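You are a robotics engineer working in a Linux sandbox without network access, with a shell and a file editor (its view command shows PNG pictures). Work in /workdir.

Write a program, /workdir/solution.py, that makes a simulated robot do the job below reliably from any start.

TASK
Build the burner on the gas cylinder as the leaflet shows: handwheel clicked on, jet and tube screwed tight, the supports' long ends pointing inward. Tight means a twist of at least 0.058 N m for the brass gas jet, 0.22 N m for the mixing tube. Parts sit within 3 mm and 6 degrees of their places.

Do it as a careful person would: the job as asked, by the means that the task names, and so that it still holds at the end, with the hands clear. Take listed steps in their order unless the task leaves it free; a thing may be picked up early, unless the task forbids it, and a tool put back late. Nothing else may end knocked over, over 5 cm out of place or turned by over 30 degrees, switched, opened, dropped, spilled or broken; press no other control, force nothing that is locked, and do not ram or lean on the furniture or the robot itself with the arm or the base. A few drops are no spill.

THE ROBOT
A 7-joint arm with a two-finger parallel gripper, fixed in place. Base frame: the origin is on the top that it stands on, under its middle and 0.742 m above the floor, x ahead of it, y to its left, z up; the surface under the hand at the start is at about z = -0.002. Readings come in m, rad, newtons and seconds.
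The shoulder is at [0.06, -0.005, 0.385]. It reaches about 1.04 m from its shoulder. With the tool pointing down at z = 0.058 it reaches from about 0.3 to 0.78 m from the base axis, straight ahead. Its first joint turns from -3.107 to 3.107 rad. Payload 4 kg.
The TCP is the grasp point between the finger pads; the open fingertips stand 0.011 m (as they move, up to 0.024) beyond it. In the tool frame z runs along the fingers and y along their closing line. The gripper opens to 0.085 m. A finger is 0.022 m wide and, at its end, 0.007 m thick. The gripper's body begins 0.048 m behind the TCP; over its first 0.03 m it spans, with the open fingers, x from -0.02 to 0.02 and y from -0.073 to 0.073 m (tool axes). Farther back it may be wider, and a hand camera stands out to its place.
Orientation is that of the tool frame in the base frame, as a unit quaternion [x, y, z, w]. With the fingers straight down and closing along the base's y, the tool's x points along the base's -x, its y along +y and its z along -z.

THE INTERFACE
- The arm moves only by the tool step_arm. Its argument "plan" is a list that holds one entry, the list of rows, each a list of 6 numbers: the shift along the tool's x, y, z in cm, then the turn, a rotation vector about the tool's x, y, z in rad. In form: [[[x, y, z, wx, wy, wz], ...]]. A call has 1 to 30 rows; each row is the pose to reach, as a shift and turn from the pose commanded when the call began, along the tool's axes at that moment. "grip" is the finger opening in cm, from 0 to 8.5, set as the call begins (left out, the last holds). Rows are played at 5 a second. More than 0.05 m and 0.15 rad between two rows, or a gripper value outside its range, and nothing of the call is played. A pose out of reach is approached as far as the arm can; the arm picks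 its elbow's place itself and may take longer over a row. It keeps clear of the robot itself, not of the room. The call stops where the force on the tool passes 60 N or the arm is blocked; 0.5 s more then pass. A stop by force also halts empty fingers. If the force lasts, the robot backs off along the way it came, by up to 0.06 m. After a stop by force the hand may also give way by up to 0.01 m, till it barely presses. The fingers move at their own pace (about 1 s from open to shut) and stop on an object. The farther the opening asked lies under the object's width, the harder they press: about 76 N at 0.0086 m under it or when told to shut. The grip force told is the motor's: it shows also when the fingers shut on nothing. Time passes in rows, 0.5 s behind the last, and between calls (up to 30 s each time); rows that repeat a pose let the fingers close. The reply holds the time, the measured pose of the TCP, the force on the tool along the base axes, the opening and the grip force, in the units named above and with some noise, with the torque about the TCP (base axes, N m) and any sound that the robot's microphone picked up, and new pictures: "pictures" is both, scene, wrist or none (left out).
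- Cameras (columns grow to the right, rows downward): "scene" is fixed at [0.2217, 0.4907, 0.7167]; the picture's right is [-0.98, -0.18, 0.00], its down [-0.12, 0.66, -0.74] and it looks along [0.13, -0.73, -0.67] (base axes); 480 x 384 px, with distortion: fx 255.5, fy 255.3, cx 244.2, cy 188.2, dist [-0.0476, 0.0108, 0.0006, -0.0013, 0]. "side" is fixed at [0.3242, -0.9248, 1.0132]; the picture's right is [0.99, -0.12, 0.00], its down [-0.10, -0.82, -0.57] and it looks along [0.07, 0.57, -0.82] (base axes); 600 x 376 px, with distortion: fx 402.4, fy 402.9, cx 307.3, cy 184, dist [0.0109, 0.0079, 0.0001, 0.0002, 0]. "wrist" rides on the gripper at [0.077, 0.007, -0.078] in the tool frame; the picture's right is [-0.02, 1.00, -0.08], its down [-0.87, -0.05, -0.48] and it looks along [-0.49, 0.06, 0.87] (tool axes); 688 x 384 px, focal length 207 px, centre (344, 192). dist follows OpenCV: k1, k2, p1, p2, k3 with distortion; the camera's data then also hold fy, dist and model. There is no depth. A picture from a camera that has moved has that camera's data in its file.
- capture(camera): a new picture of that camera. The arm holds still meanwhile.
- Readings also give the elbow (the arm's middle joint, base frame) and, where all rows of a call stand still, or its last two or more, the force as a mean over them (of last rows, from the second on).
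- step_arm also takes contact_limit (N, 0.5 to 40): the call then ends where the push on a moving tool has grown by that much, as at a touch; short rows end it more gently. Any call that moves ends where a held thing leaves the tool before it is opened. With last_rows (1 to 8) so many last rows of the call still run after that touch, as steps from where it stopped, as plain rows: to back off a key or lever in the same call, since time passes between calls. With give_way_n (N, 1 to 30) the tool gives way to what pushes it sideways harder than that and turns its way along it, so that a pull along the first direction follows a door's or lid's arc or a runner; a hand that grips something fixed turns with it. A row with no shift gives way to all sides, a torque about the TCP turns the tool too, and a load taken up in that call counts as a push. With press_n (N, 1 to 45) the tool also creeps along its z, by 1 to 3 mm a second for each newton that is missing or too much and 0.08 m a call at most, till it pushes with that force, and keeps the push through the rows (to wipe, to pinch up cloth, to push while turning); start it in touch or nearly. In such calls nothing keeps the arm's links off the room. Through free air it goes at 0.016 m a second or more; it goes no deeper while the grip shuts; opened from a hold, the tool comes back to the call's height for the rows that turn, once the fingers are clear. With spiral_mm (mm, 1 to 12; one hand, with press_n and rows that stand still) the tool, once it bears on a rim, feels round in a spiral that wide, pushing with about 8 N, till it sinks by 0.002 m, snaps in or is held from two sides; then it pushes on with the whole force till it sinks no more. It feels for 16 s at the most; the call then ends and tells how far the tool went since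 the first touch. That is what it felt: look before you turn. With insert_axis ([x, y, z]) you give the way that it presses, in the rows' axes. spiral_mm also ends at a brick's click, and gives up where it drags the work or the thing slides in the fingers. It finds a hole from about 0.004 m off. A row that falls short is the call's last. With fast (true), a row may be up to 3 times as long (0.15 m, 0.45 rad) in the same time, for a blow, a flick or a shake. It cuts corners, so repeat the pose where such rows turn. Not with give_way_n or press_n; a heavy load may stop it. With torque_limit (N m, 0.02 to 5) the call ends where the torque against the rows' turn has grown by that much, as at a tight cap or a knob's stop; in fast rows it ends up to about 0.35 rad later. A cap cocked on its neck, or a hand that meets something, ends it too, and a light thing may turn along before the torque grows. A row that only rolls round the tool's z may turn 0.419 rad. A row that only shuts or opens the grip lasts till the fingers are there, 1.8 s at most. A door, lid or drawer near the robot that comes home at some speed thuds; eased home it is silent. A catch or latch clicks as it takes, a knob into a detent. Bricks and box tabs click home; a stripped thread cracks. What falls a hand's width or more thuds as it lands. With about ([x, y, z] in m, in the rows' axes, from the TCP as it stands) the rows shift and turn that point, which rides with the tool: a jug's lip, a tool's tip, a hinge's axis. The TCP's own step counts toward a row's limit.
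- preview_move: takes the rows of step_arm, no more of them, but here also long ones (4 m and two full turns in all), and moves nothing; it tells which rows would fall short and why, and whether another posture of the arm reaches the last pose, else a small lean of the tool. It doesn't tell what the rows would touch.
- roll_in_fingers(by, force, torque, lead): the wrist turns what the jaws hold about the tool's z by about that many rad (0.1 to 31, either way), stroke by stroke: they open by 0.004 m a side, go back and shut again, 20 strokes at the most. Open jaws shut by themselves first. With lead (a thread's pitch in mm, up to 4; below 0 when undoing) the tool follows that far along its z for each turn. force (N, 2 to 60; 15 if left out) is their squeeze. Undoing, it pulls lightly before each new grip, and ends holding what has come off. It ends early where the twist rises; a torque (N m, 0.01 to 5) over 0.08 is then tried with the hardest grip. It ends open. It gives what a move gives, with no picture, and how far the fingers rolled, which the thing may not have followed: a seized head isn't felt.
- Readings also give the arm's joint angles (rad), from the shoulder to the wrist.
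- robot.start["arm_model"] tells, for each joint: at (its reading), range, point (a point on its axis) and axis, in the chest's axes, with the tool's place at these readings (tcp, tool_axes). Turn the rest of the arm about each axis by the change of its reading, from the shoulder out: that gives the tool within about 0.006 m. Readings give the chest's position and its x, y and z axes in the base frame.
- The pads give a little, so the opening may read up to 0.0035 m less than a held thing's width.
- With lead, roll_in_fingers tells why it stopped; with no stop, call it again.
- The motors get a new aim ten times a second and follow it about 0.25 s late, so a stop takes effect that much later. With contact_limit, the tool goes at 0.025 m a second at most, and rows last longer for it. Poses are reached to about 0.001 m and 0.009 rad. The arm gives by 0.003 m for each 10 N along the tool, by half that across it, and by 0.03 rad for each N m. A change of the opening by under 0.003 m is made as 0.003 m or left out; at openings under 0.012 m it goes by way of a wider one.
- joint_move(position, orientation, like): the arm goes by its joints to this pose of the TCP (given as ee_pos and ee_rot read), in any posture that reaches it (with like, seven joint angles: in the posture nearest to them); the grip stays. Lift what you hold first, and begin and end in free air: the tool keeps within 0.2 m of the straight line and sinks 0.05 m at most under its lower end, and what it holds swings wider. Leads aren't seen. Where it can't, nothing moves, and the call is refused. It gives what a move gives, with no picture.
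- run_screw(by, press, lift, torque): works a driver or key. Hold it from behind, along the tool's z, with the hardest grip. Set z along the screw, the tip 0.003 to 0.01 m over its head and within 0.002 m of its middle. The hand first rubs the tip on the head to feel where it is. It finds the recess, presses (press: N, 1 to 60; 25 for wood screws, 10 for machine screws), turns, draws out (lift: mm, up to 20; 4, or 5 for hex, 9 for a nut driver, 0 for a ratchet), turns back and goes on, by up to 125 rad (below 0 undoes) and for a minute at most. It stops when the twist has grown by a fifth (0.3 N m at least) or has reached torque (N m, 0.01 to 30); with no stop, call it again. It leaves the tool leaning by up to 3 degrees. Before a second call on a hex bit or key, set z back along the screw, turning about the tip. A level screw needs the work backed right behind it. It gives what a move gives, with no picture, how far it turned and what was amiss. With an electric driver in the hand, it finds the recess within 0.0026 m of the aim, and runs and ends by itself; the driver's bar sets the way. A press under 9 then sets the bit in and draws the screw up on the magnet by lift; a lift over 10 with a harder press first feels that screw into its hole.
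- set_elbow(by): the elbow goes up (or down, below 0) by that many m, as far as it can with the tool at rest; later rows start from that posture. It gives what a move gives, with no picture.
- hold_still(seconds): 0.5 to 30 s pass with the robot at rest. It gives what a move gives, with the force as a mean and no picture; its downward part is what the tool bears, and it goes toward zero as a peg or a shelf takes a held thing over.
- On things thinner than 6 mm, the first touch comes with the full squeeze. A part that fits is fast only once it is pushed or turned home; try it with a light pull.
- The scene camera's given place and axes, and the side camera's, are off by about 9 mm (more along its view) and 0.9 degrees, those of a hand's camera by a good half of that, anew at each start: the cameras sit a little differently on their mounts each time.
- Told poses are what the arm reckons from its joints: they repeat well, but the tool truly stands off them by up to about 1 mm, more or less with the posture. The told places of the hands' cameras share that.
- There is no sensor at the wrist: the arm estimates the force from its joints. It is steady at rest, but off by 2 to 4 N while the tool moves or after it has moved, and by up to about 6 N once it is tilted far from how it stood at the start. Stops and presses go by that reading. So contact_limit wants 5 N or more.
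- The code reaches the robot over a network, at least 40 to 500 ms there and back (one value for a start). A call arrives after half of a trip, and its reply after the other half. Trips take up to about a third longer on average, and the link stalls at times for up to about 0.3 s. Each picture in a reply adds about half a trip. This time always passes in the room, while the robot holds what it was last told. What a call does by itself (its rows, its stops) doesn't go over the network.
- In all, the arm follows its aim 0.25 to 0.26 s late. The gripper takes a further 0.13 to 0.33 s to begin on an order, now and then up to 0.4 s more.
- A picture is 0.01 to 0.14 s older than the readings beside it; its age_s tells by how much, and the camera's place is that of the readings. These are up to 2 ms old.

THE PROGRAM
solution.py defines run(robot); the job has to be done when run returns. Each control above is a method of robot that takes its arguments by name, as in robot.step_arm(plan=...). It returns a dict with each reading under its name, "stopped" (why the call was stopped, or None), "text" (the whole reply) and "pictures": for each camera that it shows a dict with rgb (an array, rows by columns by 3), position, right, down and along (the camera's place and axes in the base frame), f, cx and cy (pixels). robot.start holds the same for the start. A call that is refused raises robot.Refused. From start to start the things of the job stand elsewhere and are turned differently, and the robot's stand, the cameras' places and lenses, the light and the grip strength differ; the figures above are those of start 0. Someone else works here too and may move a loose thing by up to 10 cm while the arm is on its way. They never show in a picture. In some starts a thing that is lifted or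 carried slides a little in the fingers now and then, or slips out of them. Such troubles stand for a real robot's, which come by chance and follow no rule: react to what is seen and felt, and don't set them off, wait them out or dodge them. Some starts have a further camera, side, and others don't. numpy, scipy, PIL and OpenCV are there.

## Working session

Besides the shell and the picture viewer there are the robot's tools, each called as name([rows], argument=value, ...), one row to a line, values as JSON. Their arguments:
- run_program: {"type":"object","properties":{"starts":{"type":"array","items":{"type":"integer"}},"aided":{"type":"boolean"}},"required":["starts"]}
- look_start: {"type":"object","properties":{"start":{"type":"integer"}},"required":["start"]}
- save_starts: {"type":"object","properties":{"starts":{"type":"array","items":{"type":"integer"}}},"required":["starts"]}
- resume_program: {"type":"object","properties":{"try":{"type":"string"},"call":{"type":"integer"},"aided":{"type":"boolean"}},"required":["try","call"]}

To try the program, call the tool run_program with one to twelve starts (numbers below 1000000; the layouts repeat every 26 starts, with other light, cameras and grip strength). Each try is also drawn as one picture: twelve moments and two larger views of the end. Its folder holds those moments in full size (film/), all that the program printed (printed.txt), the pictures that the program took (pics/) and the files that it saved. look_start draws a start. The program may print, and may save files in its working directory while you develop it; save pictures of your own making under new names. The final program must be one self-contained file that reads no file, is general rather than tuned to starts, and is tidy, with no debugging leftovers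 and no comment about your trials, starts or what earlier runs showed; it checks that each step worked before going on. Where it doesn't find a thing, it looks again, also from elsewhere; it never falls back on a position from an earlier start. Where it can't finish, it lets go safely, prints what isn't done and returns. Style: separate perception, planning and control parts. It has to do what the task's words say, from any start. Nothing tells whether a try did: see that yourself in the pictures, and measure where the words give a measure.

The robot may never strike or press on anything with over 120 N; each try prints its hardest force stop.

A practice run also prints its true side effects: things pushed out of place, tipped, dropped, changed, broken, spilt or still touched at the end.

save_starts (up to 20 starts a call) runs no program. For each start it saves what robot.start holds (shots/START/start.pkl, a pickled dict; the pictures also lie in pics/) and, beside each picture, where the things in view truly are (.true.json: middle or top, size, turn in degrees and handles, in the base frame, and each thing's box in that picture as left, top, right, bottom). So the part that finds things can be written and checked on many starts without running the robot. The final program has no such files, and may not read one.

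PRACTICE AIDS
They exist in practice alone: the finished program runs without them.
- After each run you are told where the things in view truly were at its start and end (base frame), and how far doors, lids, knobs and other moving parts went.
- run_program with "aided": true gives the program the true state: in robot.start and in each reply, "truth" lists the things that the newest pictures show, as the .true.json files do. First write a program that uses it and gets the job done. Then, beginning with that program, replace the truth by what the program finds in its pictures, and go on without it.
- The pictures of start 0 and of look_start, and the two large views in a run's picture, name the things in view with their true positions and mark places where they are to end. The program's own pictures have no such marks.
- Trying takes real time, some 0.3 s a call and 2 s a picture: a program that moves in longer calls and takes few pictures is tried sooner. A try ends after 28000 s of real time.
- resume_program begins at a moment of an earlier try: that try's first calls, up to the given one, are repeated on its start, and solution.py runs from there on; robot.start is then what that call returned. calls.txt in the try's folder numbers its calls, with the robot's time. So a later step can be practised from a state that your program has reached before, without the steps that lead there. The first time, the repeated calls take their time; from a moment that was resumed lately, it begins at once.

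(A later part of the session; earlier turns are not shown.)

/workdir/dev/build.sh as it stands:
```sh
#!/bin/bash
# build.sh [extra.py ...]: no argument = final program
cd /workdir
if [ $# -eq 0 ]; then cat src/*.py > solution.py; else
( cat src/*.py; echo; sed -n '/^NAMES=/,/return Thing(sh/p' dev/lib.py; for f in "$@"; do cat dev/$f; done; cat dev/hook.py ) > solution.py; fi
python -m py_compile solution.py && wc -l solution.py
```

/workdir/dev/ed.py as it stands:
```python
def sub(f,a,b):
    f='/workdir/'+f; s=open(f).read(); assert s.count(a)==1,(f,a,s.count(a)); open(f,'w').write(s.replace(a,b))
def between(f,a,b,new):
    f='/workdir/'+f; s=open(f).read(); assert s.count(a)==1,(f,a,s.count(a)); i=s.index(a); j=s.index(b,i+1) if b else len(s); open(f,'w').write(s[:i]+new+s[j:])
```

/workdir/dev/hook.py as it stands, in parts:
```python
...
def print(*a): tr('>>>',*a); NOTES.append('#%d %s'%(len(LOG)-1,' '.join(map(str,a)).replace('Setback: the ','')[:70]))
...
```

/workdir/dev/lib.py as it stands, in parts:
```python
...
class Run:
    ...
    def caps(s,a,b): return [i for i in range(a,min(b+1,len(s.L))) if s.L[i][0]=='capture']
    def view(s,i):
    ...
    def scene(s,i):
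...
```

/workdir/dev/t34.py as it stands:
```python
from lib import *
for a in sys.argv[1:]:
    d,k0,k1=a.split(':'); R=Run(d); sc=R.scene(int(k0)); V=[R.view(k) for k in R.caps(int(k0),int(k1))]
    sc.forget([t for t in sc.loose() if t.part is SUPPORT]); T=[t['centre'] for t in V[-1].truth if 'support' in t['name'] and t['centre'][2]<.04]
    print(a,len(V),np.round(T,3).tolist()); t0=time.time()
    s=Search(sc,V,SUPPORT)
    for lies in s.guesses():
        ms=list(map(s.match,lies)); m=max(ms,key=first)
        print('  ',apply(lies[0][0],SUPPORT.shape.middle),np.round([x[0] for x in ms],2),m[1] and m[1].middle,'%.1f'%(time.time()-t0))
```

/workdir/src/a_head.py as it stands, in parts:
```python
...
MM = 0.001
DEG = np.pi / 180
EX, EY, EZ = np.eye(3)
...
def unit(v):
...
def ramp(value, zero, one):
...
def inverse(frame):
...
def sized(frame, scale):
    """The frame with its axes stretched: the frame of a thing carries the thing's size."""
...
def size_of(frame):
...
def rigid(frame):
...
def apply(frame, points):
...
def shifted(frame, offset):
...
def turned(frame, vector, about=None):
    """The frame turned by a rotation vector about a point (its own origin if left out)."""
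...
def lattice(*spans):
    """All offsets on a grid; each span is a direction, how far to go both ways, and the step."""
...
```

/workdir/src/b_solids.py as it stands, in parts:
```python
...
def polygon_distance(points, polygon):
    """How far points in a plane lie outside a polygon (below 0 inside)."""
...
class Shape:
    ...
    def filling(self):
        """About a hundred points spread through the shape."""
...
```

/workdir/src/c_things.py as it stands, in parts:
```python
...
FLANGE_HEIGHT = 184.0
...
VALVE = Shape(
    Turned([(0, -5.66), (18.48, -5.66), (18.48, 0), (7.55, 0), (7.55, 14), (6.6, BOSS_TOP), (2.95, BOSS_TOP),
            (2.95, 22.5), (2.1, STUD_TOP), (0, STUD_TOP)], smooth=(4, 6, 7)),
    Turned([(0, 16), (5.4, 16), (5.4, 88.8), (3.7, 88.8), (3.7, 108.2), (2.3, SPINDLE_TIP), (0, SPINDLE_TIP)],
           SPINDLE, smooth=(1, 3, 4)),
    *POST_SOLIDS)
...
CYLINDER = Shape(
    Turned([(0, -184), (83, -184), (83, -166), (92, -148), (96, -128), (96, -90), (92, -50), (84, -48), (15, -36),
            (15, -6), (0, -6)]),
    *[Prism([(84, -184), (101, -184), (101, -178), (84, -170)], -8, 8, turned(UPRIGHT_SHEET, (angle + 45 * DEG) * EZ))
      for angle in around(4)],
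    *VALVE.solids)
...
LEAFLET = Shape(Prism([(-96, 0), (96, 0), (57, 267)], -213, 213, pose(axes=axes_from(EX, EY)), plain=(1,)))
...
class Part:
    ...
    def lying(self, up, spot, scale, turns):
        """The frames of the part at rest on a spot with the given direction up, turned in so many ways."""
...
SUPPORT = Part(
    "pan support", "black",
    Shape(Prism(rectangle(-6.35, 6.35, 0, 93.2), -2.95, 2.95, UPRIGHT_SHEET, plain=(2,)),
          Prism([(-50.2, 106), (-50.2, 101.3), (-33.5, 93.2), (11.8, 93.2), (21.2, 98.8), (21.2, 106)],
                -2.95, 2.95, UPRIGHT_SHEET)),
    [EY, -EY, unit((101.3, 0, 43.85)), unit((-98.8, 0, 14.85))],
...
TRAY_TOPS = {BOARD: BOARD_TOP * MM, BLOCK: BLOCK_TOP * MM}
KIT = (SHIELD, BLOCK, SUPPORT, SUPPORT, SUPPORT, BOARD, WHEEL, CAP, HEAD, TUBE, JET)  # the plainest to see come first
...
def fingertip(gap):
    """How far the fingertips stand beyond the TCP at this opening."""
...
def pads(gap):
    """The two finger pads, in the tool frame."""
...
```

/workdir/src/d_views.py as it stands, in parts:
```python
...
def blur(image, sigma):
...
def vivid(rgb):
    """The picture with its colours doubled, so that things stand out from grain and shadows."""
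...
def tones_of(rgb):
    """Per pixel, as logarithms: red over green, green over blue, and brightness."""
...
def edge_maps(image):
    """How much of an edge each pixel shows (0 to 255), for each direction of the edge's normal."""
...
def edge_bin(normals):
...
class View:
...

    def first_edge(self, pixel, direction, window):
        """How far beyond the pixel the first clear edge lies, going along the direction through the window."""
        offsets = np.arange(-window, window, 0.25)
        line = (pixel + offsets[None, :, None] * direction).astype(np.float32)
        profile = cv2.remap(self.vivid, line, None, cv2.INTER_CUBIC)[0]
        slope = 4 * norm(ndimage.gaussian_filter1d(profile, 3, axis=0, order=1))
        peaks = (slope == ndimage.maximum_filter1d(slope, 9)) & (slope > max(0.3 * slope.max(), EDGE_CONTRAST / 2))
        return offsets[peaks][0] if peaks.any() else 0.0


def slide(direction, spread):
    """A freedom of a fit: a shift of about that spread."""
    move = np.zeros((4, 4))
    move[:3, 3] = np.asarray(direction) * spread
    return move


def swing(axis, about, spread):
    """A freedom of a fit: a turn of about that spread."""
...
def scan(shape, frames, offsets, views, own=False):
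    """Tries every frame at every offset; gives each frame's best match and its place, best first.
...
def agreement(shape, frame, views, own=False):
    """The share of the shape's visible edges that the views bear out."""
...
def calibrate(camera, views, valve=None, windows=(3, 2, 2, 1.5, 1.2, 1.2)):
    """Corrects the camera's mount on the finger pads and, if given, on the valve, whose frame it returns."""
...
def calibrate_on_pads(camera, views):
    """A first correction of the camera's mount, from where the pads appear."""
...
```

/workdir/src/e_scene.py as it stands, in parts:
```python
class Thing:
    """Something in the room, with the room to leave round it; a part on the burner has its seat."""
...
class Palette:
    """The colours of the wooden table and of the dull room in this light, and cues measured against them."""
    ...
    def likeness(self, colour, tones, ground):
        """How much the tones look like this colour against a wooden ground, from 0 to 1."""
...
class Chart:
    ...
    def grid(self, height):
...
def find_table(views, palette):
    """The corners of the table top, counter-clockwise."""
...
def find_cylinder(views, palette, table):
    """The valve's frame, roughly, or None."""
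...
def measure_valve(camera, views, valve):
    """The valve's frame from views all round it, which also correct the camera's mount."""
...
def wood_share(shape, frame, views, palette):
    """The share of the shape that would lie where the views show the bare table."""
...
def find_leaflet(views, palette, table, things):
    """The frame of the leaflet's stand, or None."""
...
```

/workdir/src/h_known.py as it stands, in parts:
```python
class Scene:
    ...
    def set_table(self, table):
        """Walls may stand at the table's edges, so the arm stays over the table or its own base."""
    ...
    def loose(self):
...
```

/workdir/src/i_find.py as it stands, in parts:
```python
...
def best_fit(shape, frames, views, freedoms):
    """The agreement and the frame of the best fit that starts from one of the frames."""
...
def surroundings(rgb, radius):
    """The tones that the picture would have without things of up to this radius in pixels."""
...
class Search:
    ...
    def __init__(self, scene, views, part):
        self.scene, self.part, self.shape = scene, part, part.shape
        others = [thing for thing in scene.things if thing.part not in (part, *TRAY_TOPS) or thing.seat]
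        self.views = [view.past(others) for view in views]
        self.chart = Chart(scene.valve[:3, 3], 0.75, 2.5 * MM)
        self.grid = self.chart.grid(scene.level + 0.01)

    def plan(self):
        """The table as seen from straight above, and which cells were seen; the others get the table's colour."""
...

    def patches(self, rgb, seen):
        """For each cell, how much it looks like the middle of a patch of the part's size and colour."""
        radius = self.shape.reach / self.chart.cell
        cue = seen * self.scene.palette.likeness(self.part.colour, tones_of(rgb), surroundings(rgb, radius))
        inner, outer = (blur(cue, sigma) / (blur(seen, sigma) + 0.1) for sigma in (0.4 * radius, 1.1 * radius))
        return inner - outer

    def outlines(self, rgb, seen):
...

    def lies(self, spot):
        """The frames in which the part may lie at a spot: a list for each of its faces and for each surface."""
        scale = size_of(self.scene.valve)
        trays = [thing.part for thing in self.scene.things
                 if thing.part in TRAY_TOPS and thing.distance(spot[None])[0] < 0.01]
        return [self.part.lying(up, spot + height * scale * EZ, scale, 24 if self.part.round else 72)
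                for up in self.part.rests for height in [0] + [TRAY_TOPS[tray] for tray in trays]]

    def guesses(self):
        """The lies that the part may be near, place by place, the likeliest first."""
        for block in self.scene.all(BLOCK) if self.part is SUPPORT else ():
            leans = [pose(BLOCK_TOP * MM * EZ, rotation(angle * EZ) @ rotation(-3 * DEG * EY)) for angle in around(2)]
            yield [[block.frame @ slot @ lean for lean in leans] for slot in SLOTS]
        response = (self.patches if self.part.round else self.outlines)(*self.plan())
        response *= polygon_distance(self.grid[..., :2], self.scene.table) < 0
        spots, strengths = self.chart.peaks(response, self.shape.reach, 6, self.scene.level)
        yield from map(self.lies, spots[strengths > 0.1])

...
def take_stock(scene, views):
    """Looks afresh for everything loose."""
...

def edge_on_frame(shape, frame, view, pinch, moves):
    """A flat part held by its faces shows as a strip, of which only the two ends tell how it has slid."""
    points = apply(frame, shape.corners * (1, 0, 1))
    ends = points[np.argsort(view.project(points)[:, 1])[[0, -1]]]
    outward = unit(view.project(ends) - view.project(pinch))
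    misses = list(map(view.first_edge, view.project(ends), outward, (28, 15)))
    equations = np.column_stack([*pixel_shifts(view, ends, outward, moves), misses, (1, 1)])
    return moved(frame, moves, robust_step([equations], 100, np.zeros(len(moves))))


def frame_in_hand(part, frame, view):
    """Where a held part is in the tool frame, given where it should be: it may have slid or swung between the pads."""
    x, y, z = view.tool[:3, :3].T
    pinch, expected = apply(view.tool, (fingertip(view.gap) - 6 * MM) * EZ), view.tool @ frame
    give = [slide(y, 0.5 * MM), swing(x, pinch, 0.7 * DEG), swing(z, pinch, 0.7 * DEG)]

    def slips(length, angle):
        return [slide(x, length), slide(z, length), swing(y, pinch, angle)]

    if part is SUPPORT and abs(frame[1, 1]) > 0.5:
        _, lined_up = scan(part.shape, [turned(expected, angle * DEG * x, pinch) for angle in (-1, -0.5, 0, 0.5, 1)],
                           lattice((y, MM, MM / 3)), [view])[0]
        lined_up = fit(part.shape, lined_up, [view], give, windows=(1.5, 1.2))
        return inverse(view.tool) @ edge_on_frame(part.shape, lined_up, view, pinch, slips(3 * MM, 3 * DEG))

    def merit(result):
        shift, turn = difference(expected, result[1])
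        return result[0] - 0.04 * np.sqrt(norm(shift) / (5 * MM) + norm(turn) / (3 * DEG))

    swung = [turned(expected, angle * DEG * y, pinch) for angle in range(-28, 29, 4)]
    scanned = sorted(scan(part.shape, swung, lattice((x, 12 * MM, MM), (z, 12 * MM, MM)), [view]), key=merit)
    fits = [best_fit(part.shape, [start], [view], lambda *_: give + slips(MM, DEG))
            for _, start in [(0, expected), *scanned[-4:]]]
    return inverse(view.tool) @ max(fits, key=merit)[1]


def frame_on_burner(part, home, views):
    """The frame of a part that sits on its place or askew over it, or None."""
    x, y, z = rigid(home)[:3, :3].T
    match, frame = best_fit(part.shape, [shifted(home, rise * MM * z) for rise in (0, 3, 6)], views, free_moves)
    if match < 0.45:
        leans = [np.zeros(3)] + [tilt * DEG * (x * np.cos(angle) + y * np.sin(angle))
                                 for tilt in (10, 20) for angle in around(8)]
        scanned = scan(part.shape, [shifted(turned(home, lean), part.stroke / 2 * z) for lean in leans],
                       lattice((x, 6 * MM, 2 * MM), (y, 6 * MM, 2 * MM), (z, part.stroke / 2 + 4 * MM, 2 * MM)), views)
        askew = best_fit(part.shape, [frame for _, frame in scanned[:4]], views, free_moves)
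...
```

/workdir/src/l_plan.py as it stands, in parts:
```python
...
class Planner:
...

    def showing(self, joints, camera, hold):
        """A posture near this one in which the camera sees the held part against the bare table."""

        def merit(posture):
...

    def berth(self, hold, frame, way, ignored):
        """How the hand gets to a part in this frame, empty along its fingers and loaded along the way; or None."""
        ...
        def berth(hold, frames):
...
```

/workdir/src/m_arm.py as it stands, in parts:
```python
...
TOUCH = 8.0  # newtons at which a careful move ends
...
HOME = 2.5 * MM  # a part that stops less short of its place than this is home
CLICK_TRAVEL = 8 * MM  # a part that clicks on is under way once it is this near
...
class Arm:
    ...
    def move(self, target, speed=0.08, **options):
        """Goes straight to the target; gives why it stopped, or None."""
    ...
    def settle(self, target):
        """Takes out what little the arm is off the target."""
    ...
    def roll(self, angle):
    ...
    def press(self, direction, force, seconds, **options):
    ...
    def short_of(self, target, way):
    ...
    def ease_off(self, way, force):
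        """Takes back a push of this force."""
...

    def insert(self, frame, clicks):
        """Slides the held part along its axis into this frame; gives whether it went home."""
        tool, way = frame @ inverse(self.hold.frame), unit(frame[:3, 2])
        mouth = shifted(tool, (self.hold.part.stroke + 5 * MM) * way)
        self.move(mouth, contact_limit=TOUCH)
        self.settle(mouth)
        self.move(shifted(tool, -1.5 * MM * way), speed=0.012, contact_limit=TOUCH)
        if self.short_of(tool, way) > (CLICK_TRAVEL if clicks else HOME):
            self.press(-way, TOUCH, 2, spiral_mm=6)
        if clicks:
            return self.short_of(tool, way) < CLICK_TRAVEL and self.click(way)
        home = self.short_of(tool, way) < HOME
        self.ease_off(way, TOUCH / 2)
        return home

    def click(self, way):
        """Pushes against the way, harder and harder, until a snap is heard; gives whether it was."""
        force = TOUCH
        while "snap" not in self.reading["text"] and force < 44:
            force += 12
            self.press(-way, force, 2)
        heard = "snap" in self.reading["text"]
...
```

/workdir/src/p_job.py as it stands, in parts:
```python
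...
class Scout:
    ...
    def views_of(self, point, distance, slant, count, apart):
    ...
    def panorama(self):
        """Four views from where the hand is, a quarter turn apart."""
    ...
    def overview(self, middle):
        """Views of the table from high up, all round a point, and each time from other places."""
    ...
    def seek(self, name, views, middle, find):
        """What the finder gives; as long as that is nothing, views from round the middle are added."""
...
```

```bash
cd /workdir/dev && python - <<'EOF'
from ed import *
sub('src/i_find.py','''    def patches(self, rgb, seen):
        """For each cell, how much it looks like the middle of a patch of the part's size and colour."""
        radius = self.shape.reach / self.chart.cell
        cue = seen * self.scene.palette.likeness(self.part.colour, tones_of(rgb), surroundings(rgb, radius))
        inner, outer = (blur(cue, sigma) / (blur(seen, sigma) + 0.1) for sigma in (0.4 * radius, 1.1 * radius))
        return inner - outer
''','''    def cue(self, rgb, seen):
        return seen * self.scene.palette.likeness(self.part.colour, tones_of(rgb), surroundings(rgb, self.radius))

    def patches(self, rgb, seen):
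        """For each cell, how much it looks like the middle of a patch of the part's size and colour."""
        cue = self.cue(rgb, seen)
        inner, outer = (blur(cue, share * self.radius) / (blur(seen, share * self.radius) + 0.1) for share in (0.4, 1.1))
        return inner - outer

    def strokes(self, rgb, seen):
        """For each cell, how much there is round it of thin strokes in the part's colour."""
        return 8 * blur(ndimage.white_tophat(self.cue(rgb, seen), 11), 0.4 * self.radius)
''')
sub('src/i_find.py','''        self.grid = self.chart.grid(scene.level + 0.01)
''','''        self.grid = self.chart.grid(scene.level + 0.01)
        self.radius = self.shape.reach / self.chart.cell
''')
sub('src/i_find.py','''        response = (self.patches if self.part.round else self.outlines)(*self.plan())
''','''        sign = self.patches if self.part.round else self.outlines if self.part in TRAY_TOPS else self.strokes
        response = sign(*self.plan())
''')
EOF
python t34.py 022_67:405:407 022_65:356:358 022_65:359:370 022_67:387:389 022_67:408:422
```

```text
022_67:405:407 2 [[0.3, -0.342, 0.005], [0.548, 0.027, -0.005]]
   [ 0.431 -0.012  0.057] [0.17 0.15 0.17] [ 0.434 -0.002  0.057] 0.4
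   [ 0.577  0.045 -0.005] [0.35 0.49 0.13 0.14] [ 0.557  0.036 -0.005] 6.1
   [ 0.822  0.165 -0.005] [0.   0.16 0.   0.17] [0.824 0.159 0.02 ] 6.6
   [ 0.494 -0.14  -0.005] [0.15 0.   0.   0.  ] [ 0.503 -0.158 -0.005] 7.4
022_65:356:358 2 [[0.081, 0.648, 0.011]]
   [0.263 0.168 0.064] [0. 0. 0.] None 0.0
   [-0.25  0.49 -0.  ] [0. 0. 0. 0.] None 0.2
   [ 0.065  0.925 -0.   ] [0. 0. 0. 0.] None 0.5
   [ 0.085  0.625 -0.   ] [0.18 0.19 0.68 0.33] [0.081 0.648 0.011] 4.1
022_65:359:370 6 [[0.081, 0.648, 0.011]]
   [0.263 0.168 0.064] [0.26 0.25 0.26] [0.239 0.231 0.064] 0.5
   [ 0.105 -0.26  -0.   ] [0.22 0.21 0.23 0.21] [ 0.124 -0.242  0.011] 1.9
   [ 0.137  1.025 -0.   ] [0.   0.   0.31 0.  ] [0.132 1.016 0.011] 2.5
   [ 0.31  -0.255 -0.   ] [0.   0.   0.16 0.15] [ 0.297 -0.231  0.011] 3.0
   [ 0.5    1.048 -0.   ] [0.   0.   0.11 0.1 ] [0.477 1.026 0.011] 4.1
   [ 0.822  0.453 -0.   ] [0.   0.   0.17 0.15] [0.808 0.47  0.011] 5.6
   [ 0.087  0.618 -0.   ] [0.2  0.2  0.7  0.41] [0.081 0.647 0.012] 7.8
022_67:387:389 2 [[0.3, -0.342, 0.005], [0.548, 0.027, -0.005]]
   [ 0.431 -0.012  0.057] [0. 0. 0.] None 0.0
   [ 0.029 -0.28  -0.005] [0.19 0.18 0.16 0.16] [ 0.019 -0.265 -0.005] 2.0
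   [-0.096 -0.145 -0.005] [0.17 0.16 0.15 0.18] [-0.113 -0.131  0.02 ] 3.3
   [ 0.307 -0.383 -0.005] [0.19 0.21 0.33 0.23] [ 0.31  -0.361  0.005] 6.6
   [ 0.344 -0.623 -0.005] [0. 0. 0. 0.] None 6.6
022_67:408:422 6 [[0.3, -0.342, 0.005], [0.548, 0.027, -0.005]]
   [ 0.431 -0.012  0.057] [0.23 0.22 0.24] [0.503 0.005 0.057] 0.5
   [ 0.577  0.042 -0.005] [0.45 0.52 0.27 0.32] [ 0.557  0.036 -0.005] 2.9
   [ 0.949 -0.715 -0.005] [0.   0.   0.14 0.18] [ 0.946 -0.697  0.02 ] 3.5
   [ 1.242 -0.29  -0.005] [0. 0. 0. 0.] None 4.4
   [ 0.509 -0.8   -0.005] [0.   0.   0.15 0.15] [ 0.513 -0.777  0.005] 6.1
   [-0.118 -0.12  -0.005] [0.   0.22 0.   0.  ] [-0.103 -0.135 -0.005] 6.2
   [ 0.264  0.402 -0.005] [0.   0.   0.   0.16] [0.283 0.393 0.02 ] 6.6
```

```bash
cd /workdir/dev && python - <<'EOF'
from ed import *
between('src/i_find.py','''    def strokes(self, rgb, seen):''','''    def lies(self, spot):''','''    def stamp(self, maps, offsets):
        """For each cell, the mean of the maps, each read at its offset from the cell."""
        cells = np.round(offsets / self.chart.cell).astype(int)
        return sum(np.roll(values, (-row, -column), axis=(0, 1)) for values, (column, row, _) in zip(maps, cells)) / len(cells)

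    def outlines(self, rgb, seen):
        """For each cell, how well the edges round it match the outline of the part lying flat."""
        edges = edge_maps(2 * vivid(rgb)) * ndimage.binary_erosion(seen) / np.float32(255)
        best = 0
        for frame in self.part.lying(EZ, np.zeros(3), size_of(self.scene.valve), 48):
            points, directions = self.shape.edges(apply(inverse(frame), 2 * EZ), 0.015)
            bins = edge_bin(np.cross(directions @ frame[:3, :3].T, EZ))
            best = np.maximum(best, self.stamp([edges[k] for k in bins], apply(frame, points)))
        return best - 0.15

    def strokes(self, rgb, seen):
        """For each cell, how well the part lying there would be filled with thin strokes of its colour."""
        thin = blur(ndimage.white_tophat(self.cue(rgb, seen), 11), 1.5)
        best = 0
        for up in self.part.rests:
            for frame in self.part.lying(up, np.zeros(3), size_of(self.scene.valve), 36):
                best = np.maximum(best, self.stamp(itertools.repeat(thin), apply(frame, self.shape.filling[::6])))
        return best

''')
EOF
python t34.py 022_67:405:407 022_65:356:358 022_65:359:370 022_67:387:389 022_67:408:422
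```

```text
022_67:405:407 2 [[0.3, -0.342, 0.005], [0.548, 0.027, -0.005]]
   [ 0.431 -0.012  0.057] [0.17 0.15 0.17] [ 0.434 -0.002  0.057] 0.4
   [ 0.557  0.012 -0.005] [0.58 0.75 0.43 0.41] [ 0.549  0.026 -0.005] 5.9
   [ 0.824  0.16  -0.005] [0.  0.  0.  0.2] [0.84  0.142 0.02 ] 6.4
   [ 0.507 -0.135 -0.005] [0.13 0.   0.   0.  ] [ 0.504 -0.156 -0.005] 7.2
022_65:356:358 2 [[0.081, 0.648, 0.011]]
   [0.263 0.168 0.064] [0. 0. 0.] None 0.0
   [-0.23   0.518 -0.   ] [0. 0. 0. 0.] None 0.8
   [ 0.072  0.65  -0.   ] [0.18 0.21 0.68 0.33] [0.081 0.648 0.011] 4.3
   [ 0.082  0.948 -0.   ] [0. 0. 0. 0.] None 4.3
022_65:359:370 6 [[0.081, 0.648, 0.011]]
   [0.263 0.168 0.064] [0.26 0.25 0.26] [0.239 0.231 0.064] 0.4
   [ 0.13  -0.277 -0.   ] [0.21 0.2  0.23 0.2 ] [ 0.139 -0.254  0.011] 2.3
   [ 0.15   1.043 -0.   ] [0.   0.   0.43 0.  ] [0.146 1.035 0.011] 2.9
   [ 0.475  1.065 -0.   ] [0.   0.   0.12 0.12] [0.456 1.064 0.026] 3.9
   [ 0.087  0.65  -0.   ] [0.21 0.2  0.69 0.38] [0.081 0.647 0.011] 6.1
   [-0.223 -0.02  -0.   ] [0.16 0.16 0.11 0.2 ] [-0.207  0.001  0.026] 6.7
   [ 0.317 -0.24  -0.   ] [0.   0.   0.11 0.16] [ 0.297 -0.236  0.026] 7.2
022_67:387:389 2 [[0.3, -0.342, 0.005], [0.548, 0.027, -0.005]]
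   [ 0.431 -0.012  0.057] [0. 0. 0.] None 0.0
   [ 0.339 -0.615 -0.005] [0. 0. 0. 0.] None 0.4
   [-0.066 -0.178 -0.005] [0.17 0.2  0.16 0.15] [-0.057 -0.184 -0.005] 1.8
   [ 0.307 -0.345 -0.005] [0.23 0.28 0.72 0.38] [ 0.3   -0.343  0.005] 5.2
022_67:408:422 6 [[0.3, -0.342, 0.005], [0.548, 0.027, -0.005]]
   [ 0.431 -0.012  0.057] [0.23 0.22 0.24] [0.503 0.005 0.057] 0.4
   [ 0.557  0.012 -0.005] [0.57 0.75 0.38 0.29] [ 0.548  0.026 -0.005] 3.0
   [ 0.967 -0.7   -0.005] [0.   0.   0.11 0.18] [ 0.947 -0.696  0.02 ] 3.4
   [ 0.527 -0.82  -0.005] [0.   0.   0.13 0.12] [ 0.541 -0.807  0.005] 4.9
   [ 0.249  0.385 -0.005] [0.16 0.14 0.14 0.14] [ 0.258  0.392 -0.005] 6.0
   [-0.116 -0.123 -0.005] [0.   0.21 0.19 0.  ] [-0.101 -0.138 -0.005] 6.3
   [ 1.269 -0.32  -0.005] [0.   0.   0.13 0.  ] [ 1.28  -0.337  0.006] 7.2
```

```bash
cd /workdir/dev && python - <<'EOF'
from ed import *
sub('src/i_find.py','''        response *= polygon_distance(self.grid[..., :2], self.scene.table) < 0
''','''        response *= ramp(polygon_distance(self.grid[..., :2], self.scene.table), 0, -0.05)
''')
between('src/i_find.py','def edge_on_frame(','def frame_on_burner(','''def frame_in_hand(part, frame, view):
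    """Where a held part is in the tool frame, given where it should be: it may have slid or swung between the pads."""
    x, y, z = view.tool[:3, :3].T
    pinch, expected = apply(view.tool, (fingertip(view.gap) - 6 * MM) * EZ), view.tool @ frame
    upward = unit(EZ - y * y[2])

    def freedoms(slip):
        return lambda *_: [slide(x, 0.7 * MM), slide(y, 0.3 * MM), slide(z, 0.7 * MM), slide(upward, slip),
                           swing(x, pinch, 0.5 * DEG), swing(y, pinch, slip / 0.05), swing(z, pinch, 0.5 * DEG)]

    stayed = best_fit(part.shape, [expected], [view], freedoms(1 * MM))
    swung = [turned(expected, angle * DEG * y, pinch) for angle in range(-30, 31, 5)]
    scanned = scan(part.shape, swung, lattice((x, 2 * MM, MM), (upward, 12 * MM, MM)), [view])
    slipped = best_fit(part.shape, [frame for _, frame in scanned[:3]], [view], freedoms(4 * MM))
    return inverse(view.tool) @ (slipped if slipped[0] > 1.4 * stayed[0] + 0.02 else stayed)[1]


''')
between('src/d_views.py','''
    def first_edge(''','''

def slide(''','')
between('src/l_plan.py','    def showing(','    def berth(self','')
between('src/m_arm.py','    def insert(','    def click(','''    def insert(self, frame, clicks):
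        """Slides the held part along its axis into this frame; gives whether it went far enough in to be let go."""
        part, tool, way = self.hold.part, frame @ inverse(self.hold.frame), unit(frame[:3, 2])
        mouth = shifted(tool, (part.stroke + 8 * MM) * way)
        self.move(mouth, contact_limit=TOUCH)
        self.settle(mouth)
        may_miss = part is SUPPORT  # its foot can pass beside the post, so the socket's bottom has to be felt
        touched = self.move(shifted(tool, -(9 if may_miss else 1.5) * MM * way), speed=0.012, contact_limit=TOUCH)
        if may_miss and not touched:
            return False
        if self.short_of(tool, way) > (CLICK_TRAVEL if clicks else HOME):
            self.press(-way, TOUCH, 2, spiral_mm=6)
            touched = False
        short = self.short_of(tool, way)
        if clicks:
            return short < CLICK_TRAVEL and self.click(way)
        if not touched:
            self.ease_off(way, TOUCH / 2)
        return -10 * MM < short < max(HOME, 0.35 * part.stroke)

''')
EOF
sed -n '/def nearest_edges/,/^def slide/p' ../src/d_views.py | tail -8; grep -n "pixel_shifts\|moved(" ../src/*.py
```

```text
        merit = peaks * here / (here + 2 * EDGE_CONTRAST) * np.exp(-(offsets / window) ** 2)
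        best = np.arange(len(pixels)), merit.argmax(axis=1)
        before, here, after = before[best], here[best], after[best]
        fine = 0.125 * np.clip((before - after) / (before - 2 * here + after - 1e-6), -1, 1)
        return offsets[best[1]] + fine, peaks[best] * here ** 2 / (here ** 2 + EDGE_CONTRAST ** 2)


def slide(direction, spread):
../src/d_views.py:186:def pixel_shifts(view, points, directions, moves):
../src/d_views.py:193:def moved(frame, moves, amounts):
../src/d_views.py:203:    return np.column_stack([*pixel_shifts(view, points[shown], normals[shown], moves),
../src/d_views.py:225:        frame = moved(frame, moves, step)
../src/d_views.py:253:        camera.mount = moved(camera.mount, mount_moves, step[:6])
../src/d_views.py:255:            valve = moved(valve, valve_moves, step[6:])
```

```bash
cd /workdir/dev && python - <<'EOF'
from lib import *
for d in sorted(sum([glob.glob(f'../runs/{a}_*/states.pkl') for a in ('018','021','022')],[])):
    R=Run(d.split('/')[2])
    if not R.keys: continue
    k=R.keys[0]; ks=R.caps(2,k); v=R.S[k]['valve']
    V=[R.view(i) for i in ks]
    print(R.d[-2:],'%.2f %.2f %.3f'%(agreement(VALVE,v,V[:10]),agreement(VALVE,v,V[10:15]),size_of(v)),end=' | ')
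EOF
```

```text
52 0.69 0.73 1.000 | 56 0.68 0.71 0.969 | 59 0.78 0.77 0.960 | 63 0.75 0.79 0.979 | 57 0.51 0.56 1.024 | 63 0.74 0.79 0.978 | 64 0.69 0.71 0.956 | 65 0.76 0.77 1.032 | 66 0.72 0.73 1.018 | 67 0.74 0.74 0.987 | 70 0.65 0.68 0.989 | 76 0.15 0.14 0.906 | 
```

```bash
cd /workdir/dev && python - <<'EOF'
from ed import *
between('src/e_scene.py','def measure_valve(','def wood_share(','''def measure_valve(camera, views, valve):
    """The valve's frame from views all round it, which also correct the camera's mount; None if it isn't there."""
    offsets = lattice((EX, 12 * MM, 2 * MM), (EY, 12 * MM, 2 * MM), (EZ, 27 * MM, 3 * MM))
    sizes = [sized(rigid(valve), scale) for scale in np.arange(0.93, 1.08, 0.02)]
    results = [(0.3, None, camera.mount)]
    for _, frame in scan(VALVE, sizes, offsets, views)[2::-1]:
        frame = calibrate(camera, views, frame)
        results.append((agreement(VALVE, frame, views), frame, camera.mount))
    _, valve, camera.mount = max(results, key=first)
    return valve


''')
between('src/p_job.py','    def survey(self):','    def seek(','''    def sight_valve(self, views):
        """The valve's frame, or None; the views from round it that bear it out are added to the others."""
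        rough = find_cylinder(views, self.scene.palette, self.scene.table)
        if rough is None:
            return None
        views += self.overview(rough[:3, 3])
        return measure_valve(self.arm.camera, views, rough)

    def survey(self):
        """Finds the table, the cylinder, the leaflet and the kit, and measures the camera's mount on the way."""
        scene, camera = self.scene, self.arm.camera
        views = self.panorama()
        calibrate_on_pads(camera, views[:2])
        scene.palette = Palette(views)
        scene.set_table(find_table(views, scene.palette))
        valve = self.seek("cylinder", views, self.arm.pose, lambda: self.sight_valve(views))
        cylinder = Thing(CYLINDER, valve)
        scene.things.append(cylinder)
        leaflet = self.seek("leaflet", views, valve, lambda: find_leaflet(views, scene.palette, scene.table, scene.things))
        scene.things.append(Thing(LEAFLET, leaflet, margin=0.01))
        scene.floor = 0.15
        close = self.views_of(valve[:3, 3], 0.2, 40 * DEG, 5, 35 * DEG)
        cylinder.frame = scene.valve = calibrate(camera, views + close, valve)
        scene.level = apply(scene.valve, -FLANGE_HEIGHT * MM * EZ)[2]
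        take_stock(scene, views)
        if len(scene.loose()) < len(KIT):
            take_stock(scene, views + self.overview(valve[:3, 3]))
        scene.floor, scene.headroom = scene.level, 0.14

''')
EOF
cd .. && dev/build.sh none.py
```

```text
2089 solution.py
```

run_program(starts=[57,67,66,70,65,76,64,53], aided=true)

```text
start 57: the program ran to its end; ended at 1236 s after 411 calls; force stops 0; side effects: none; picture: runs/023_start57/film.png
truly, at the start (base frame, m): wind shield middle [0.674, -0.575, 0.007], turned 135.0 degrees; brass burner head middle [0.389, -0.639, 0.008], turned -44.0 degrees; black burner cap middle [0.655, -0.332, 0.002], turned -42.0 degrees; pan support middle [0.219, -0.17, 0.062], turned -61.0 degrees; pan support middle [0.271, -0.141, 0.062], turned -61.0 degrees; pan support middle [0.323, -0.112, 0.062], turned -61.0 degrees; red handwheel middle [0.584, -0.509, 0.022], turned 129.0 degrees; brass gas jet middle [0.744, -0.463, 0.001], turned 46.0 degrees; mixing tube middle [0.564, -0.307, 0.008], turned -103.0 degrees; leaflet middle [0.465, 0.018, 0.131], turned -58.0 degrees
truly, at the end (base frame, m): wind shield middle [0.432, -0.336, 0.195], turned 164.0 degrees; brass burner head middle [0.433, -0.336, 0.24], turned -34.0 degrees; black burner cap middle [0.432, -0.337, 0.256], turned -63.0 degrees; pan support middle [0.485, -0.29, 0.223], turned 41.0 degrees; pan support middle [0.446, -0.406, 0.223], turned -79.0 degrees; pan support middle [0.365, -0.314, 0.223], turned 161.0 degrees; red handwheel middle [0.348, -0.41, 0.161], turned -49.0 degrees; brass gas jet middle [0.432, -0.337, 0.208], turned 23.0 degrees; mixing tube middle [0.432, -0.337, 0.213], turned -166.0 degrees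; leaflet middle [0.465, 0.018, 0.131], turned -58.0 degrees
t1235 c165 #89 Setback: no hold was found on the gas jet.; #271 burner cap isn't in the fingers.; #410 The burner is built. 3

start 67: the program ran to its end; ended at 2054 s after 755 calls; force stops 0; side effects: none; picture: runs/023_start67/film.png
truly, at the start (base frame, m): wind shield middle [0.701, -0.172, 0.004], turned -66.0 degrees; brass burner head middle [0.82, -0.539, 0.005], turned 121.0 degrees; black burner cap middle [0.796, -0.251, 0.0], turned 143.0 degrees; pan support middle [0.378, -0.033, 0.057], turned -68.0 degrees; pan support middle [0.431, -0.011, 0.057], turned -68.0 degrees; pan support middle [0.484, 0.01, 0.057], turned -68.0 degrees; red handwheel middle [0.554, -0.481, 0.018], turned 140.0 degrees; brass gas jet middle [0.721, -0.501, -0.002], turned 40.0 degrees; mixing tube middle [0.671, -0.354, 0.005], turned 9.0 degrees
truly, at the end (base frame, m): wind shield middle [0.544, -0.214, 0.185], turned -112.0 degrees; brass burner head middle [0.544, -0.215, 0.228], turned 44.0 degrees; black burner cap middle [0.544, -0.214, 0.244], turned 136.0 degrees; pan support middle [0.56, -0.28, 0.211], turned -77.0 degrees; pan support middle [0.684, 0.298, -0.005], turned -158.0 degrees; pan support middle [0.594, -0.168, 0.211], turned 43.0 degrees; red handwheel middle [0.466, -0.287, 0.152], turned -47.0 degrees; brass gas jet middle [0.544, -0.214, 0.197], turned -97.0 degrees; mixing tube middle [0.544, -0.214, 0.202], turned -95.0 degrees
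t2054 c403 #293 pan support isn't in the fingers.; #308 pan support isn't in the fingers.; #372 pan support isn't in the fingers.; #754 Stopped: the pan support couldn't be put on. Not done: pan support. 14

start 66: the program ran to its end; ended at 1400 s after 481 calls; force stops 0; side effects: none; picture: runs/023_start66/film.png
truly, at the start (base frame, m): wind shield middle [0.405, 0.426, 0.008], turned 78.0 degrees; brass burner head middle [0.639, 0.359, 0.009], turned 21.0 degrees; black burner cap middle [0.478, 0.175, 0.003], turned -20.0 degrees; pan support middle [0.04, 0.252, 0.062], turned -15.0 degrees; pan support middle [0.055, 0.309, 0.062], turned -15.0 degrees; pan support middle [0.071, 0.366, 0.062], turned -15.0 degrees; red handwheel middle [0.445, 0.014, 0.023], turned 147.0 degrees; brass gas jet middle [0.303, 0.35, 0.002], turned 121.0 degrees; mixing tube middle [0.545, 0.013, 0.009], turned -29.0 degrees
truly, at the end (base frame, m): wind shield middle [0.304, 0.237, 0.195], turned 113.0 degrees; brass burner head middle [0.303, 0.236, 0.239], turned 139.0 degrees; black burner cap middle [0.303, 0.236, 0.255], turned 4.0 degrees; pan support middle [0.04, 0.252, 0.062], turned -15.0 degrees; pan support middle [0.068, 0.343, 0.016], turned -24.0 degrees; pan support middle [0.357, 0.19, 0.222], turned -40.0 degrees; red handwheel middle [0.283, 0.128, 0.16], turned -11.0 degrees; mixing tube middle [0.303, 0.237, 0.212], turned -49.0 degrees
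t1400 c272 #214 burner head isn't in the fingers.; #347 pan support isn't in the fingers.; #390 robot refused a move: it found no way there; nothing moved.; #479 Stopped: the pan support couldn't be put on. Not done: pan support, pa 11

start 70: the program ran to its end; ended at 1192 s after 405 calls; force stops 0; side effects: none; picture: runs/023_start70/film.png
truly, at the start (base frame, m): wind shield middle [0.797, -0.355, 0.007], turned 82.0 degrees; brass burner head middle [0.547, -0.493, 0.008], turned -140.0 degrees; black burner cap middle [0.586, -0.188, 0.003], turned 151.0 degrees; pan support middle [0.245, 0.049, 0.06], turned -73.0 degrees; pan support middle [0.3, 0.066, 0.06], turned -73.0 degrees; pan support middle [0.355, 0.082, 0.06], turned -73.0 degrees; red handwheel middle [0.451, -0.515, 0.022], turned 136.0 degrees; mixing tube middle [0.247, -0.237, 0.008], turned 166.0 degrees
truly, at the end (base frame, m): wind shield middle [0.417, -0.209, 0.189], turned -51.0 degrees; brass burner head middle [0.418, -0.209, 0.232], turned -120.0 degrees; black burner cap middle [0.418, -0.208, 0.248], turned 141.0 degrees; pan support middle [0.356, -0.18, 0.215], turned 155.0 degrees; pan support middle [0.473, -0.17, 0.215], turned 35.0 degrees; pan support middle [0.423, -0.276, 0.215], turned -85.0 degrees; red handwheel middle [0.329, -0.27, 0.155], turned -55.0 degrees; mixing tube middle [0.418, -0.209, 0.205], turned 94.0 degrees
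t1192 c193 #69 Setback: no hold was found on the gas jet.; #84 gas jet isn't where it was.; #134 gas jet didn't go home.; #404 The burner is built. 4

start 65: the program ran to its end; ended at 1171 s after 372 calls; force stops 0; side effects: none; picture: runs/023_start65/film.png
truly, at the start (base frame, m): wind shield middle [0.291, 0.738, 0.01], turned -94.0 degrees; brass burner head middle [0.269, 0.591, 0.011], turned -135.0 degrees; black burner cap middle [0.516, 0.706, 0.005], turned 153.0 degrees; pan support middle [0.312, 0.133, 0.065], turned 53.0 degrees; pan support middle [0.263, 0.169, 0.065], turned 53.0 degrees; pan support middle [0.215, 0.205, 0.065], turned 53.0 degrees; red handwheel middle [0.536, 0.474, 0.025], turned -137.0 degrees; brass gas jet middle [0.105, 0.464, 0.004], turned -134.0 degrees; mixing tube middle [0.407, 0.33, 0.011], turned 1.0 degrees
truly, at the end (base frame, m): wind shield middle [0.273, 0.418, 0.199], turned -40.0 degrees; brass burner head middle [0.272, 0.418, 0.244], turned -146.0 degrees; black burner cap middle [0.272, 0.418, 0.261], turned 27.0 degrees; pan support middle [0.337, 0.447, 0.227], turned 24.0 degrees; pan support middle [0.215, 0.46, 0.227], turned 144.0 degrees; pan support middle [0.265, 0.347, 0.227], turned -96.0 degrees; red handwheel middle [0.363, 0.352, 0.164], turned 54.0 degrees; brass gas jet middle [0.272, 0.418, 0.212], turned -157.0 degrees; mixing tube middle [0.272, 0.418, 0.217], turned -38.0 degrees
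t1171 c91 #178 mixing tube didn't get tight.; #194 mixing tube didn't get tight.; #371 The burner is built. 3

start 76: the program ran to its end; ended at 1086 s after 373 calls; force stops 0; side effects: none; picture: runs/023_start76/film.png
truly, at the start (base frame, m): wind shield middle [0.566, -0.438, 0.011], turned -173.0 degrees; brass burner head middle [0.764, -0.47, 0.012], turned -47.0 degrees; black burner cap middle [0.655, -0.291, 0.007], turned -154.0 degrees; pan support middle [0.318, -0.165, 0.065], turned -52.0 degrees; pan support middle [0.364, -0.129, 0.065], turned -52.0 degrees; pan support middle [0.411, -0.093, 0.065], turned -52.0 degrees; red handwheel middle [0.458, -0.576, 0.026], turned 140.0 degrees; brass gas jet middle [0.715, -0.53, 0.005], turned -11.0 degrees; mixing tube middle [0.363, -0.506, 0.024], turned -62.0 degrees
truly, at the end (base frame, m): wind shield middle [0.476, -0.267, 0.198], turned -175.0 degrees; brass burner head middle [0.475, -0.267, 0.242], turned 74.0 degrees; black burner cap middle [0.476, -0.266, 0.258], turned -153.0 degrees; pan support middle [0.535, -0.23, 0.225], turned 31.0 degrees; pan support middle [0.476, -0.336, 0.225], turned -89.0 degrees; pan support middle [0.414, -0.233, 0.225], turned 151.0 degrees; red handwheel middle [0.38, -0.323, 0.163], turned -59.0 degrees; brass gas jet middle [0.475, -0.266, 0.21], turned 54.0 degrees; mixing tube middle [0.475, -0.266, 0.215], turned 19.0 degrees
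t1086 c105 #372 The burner is built. 1

start 64: the program ran to its end; ended at 1341 s after 509 calls; force stops 0; side effects: none; picture: runs/023_start64/film.png
truly, at the start (base frame, m): wind shield middle [0.574, 0.419, 0.011], turned 13.0 degrees; brass burner head middle [0.933, 0.173, 0.012], turned -144.0 degrees; black burner cap middle [0.897, 0.059, 0.007], turned -127.0 degrees; pan support middle [0.294, 0.017, 0.062], turned 23.0 degrees; pan support middle [0.273, 0.068, 0.062], turned 23.0 degrees; pan support middle [0.251, 0.119, 0.062], turned 23.0 degrees; red handwheel middle [0.709, -0.001, 0.025], turned 153.0 degrees; brass gas jet middle [0.84, 0.279, 0.005], turned 151.0 degrees; mixing tube middle [0.638, 0.042, 0.023], turned 137.0 degrees
truly, at the end (base frame, m): wind shield middle [0.506, 0.19, 0.187], turned -86.0 degrees; brass burner head middle [0.505, 0.19, 0.228], turned -20.0 degrees; black burner cap middle [0.505, 0.19, 0.244], turned 129.0 degrees; pan support middle [0.556, 0.147, 0.212], turned -40.0 degrees; pan support middle [0.443, 0.167, 0.212], turned -160.0 degrees; pan support middle [0.516, 0.255, 0.212], turned 80.0 degrees; red handwheel middle [0.487, 0.087, 0.154], turned -10.0 degrees; brass gas jet middle [0.505, 0.19, 0.198], turned -155.0 degrees; mixing tube middle [0.505, 0.19, 0.203], turned -126.0 degrees
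t1341 c213 #139 wind shield isn't in the fingers.; #332 pan support didn't go home.; #351 pan support isn't in the fingers.; #508 The burner is built. 5

start 53: the program ran to its end; ended at 906 s after 352 calls; force stops 0; side effects: none; picture: runs/023_start53/film.png
truly, at the start (base frame, m): wind shield middle [0.328, 0.254, 0.011], turned -52.0 degrees; brass burner head middle [0.361, -0.1, 0.012], turned -51.0 degrees; black burner cap middle [0.502, -0.103, 0.007], turned 29.0 degrees; pan support middle [0.554, 0.493, 0.063], turned -142.0 degrees; pan support middle [0.589, 0.449, 0.063], turned -142.0 degrees; pan support middle [0.623, 0.405, 0.063], turned -142.0 degrees; red handwheel middle [0.369, 0.007, 0.025], turned 62.0 degrees; brass gas jet middle [0.494, -0.032, 0.006], turned -113.0 degrees; mixing tube middle [0.471, 0.308, 0.012], turned 9.0 degrees; parts board middle [0.381, 0.057, 0.011], turned -119.0 degrees
truly, at the end (base frame, m): wind shield middle [0.514, 0.162, 0.188], turned -179.0 degrees; brass burner head middle [0.514, 0.162, 0.23], turned -13.0 degrees; black burner cap middle [0.514, 0.162, 0.246], turned 68.0 degrees; pan support middle [0.568, 0.123, 0.214], turned -37.0 degrees; pan support middle [0.453, 0.136, 0.214], turned -157.0 degrees; pan support middle [0.522, 0.228, 0.214], turned 83.0 degrees; red handwheel middle [0.43, 0.225, 0.156], turned -127.0 degrees; mixing tube middle [0.514, 0.162, 0.205], turned -7.0 degrees; parts board middle [0.381, 0.057, 0.011], turned -119.0 degrees
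t906 c96 #351 The burner is built. 1
```

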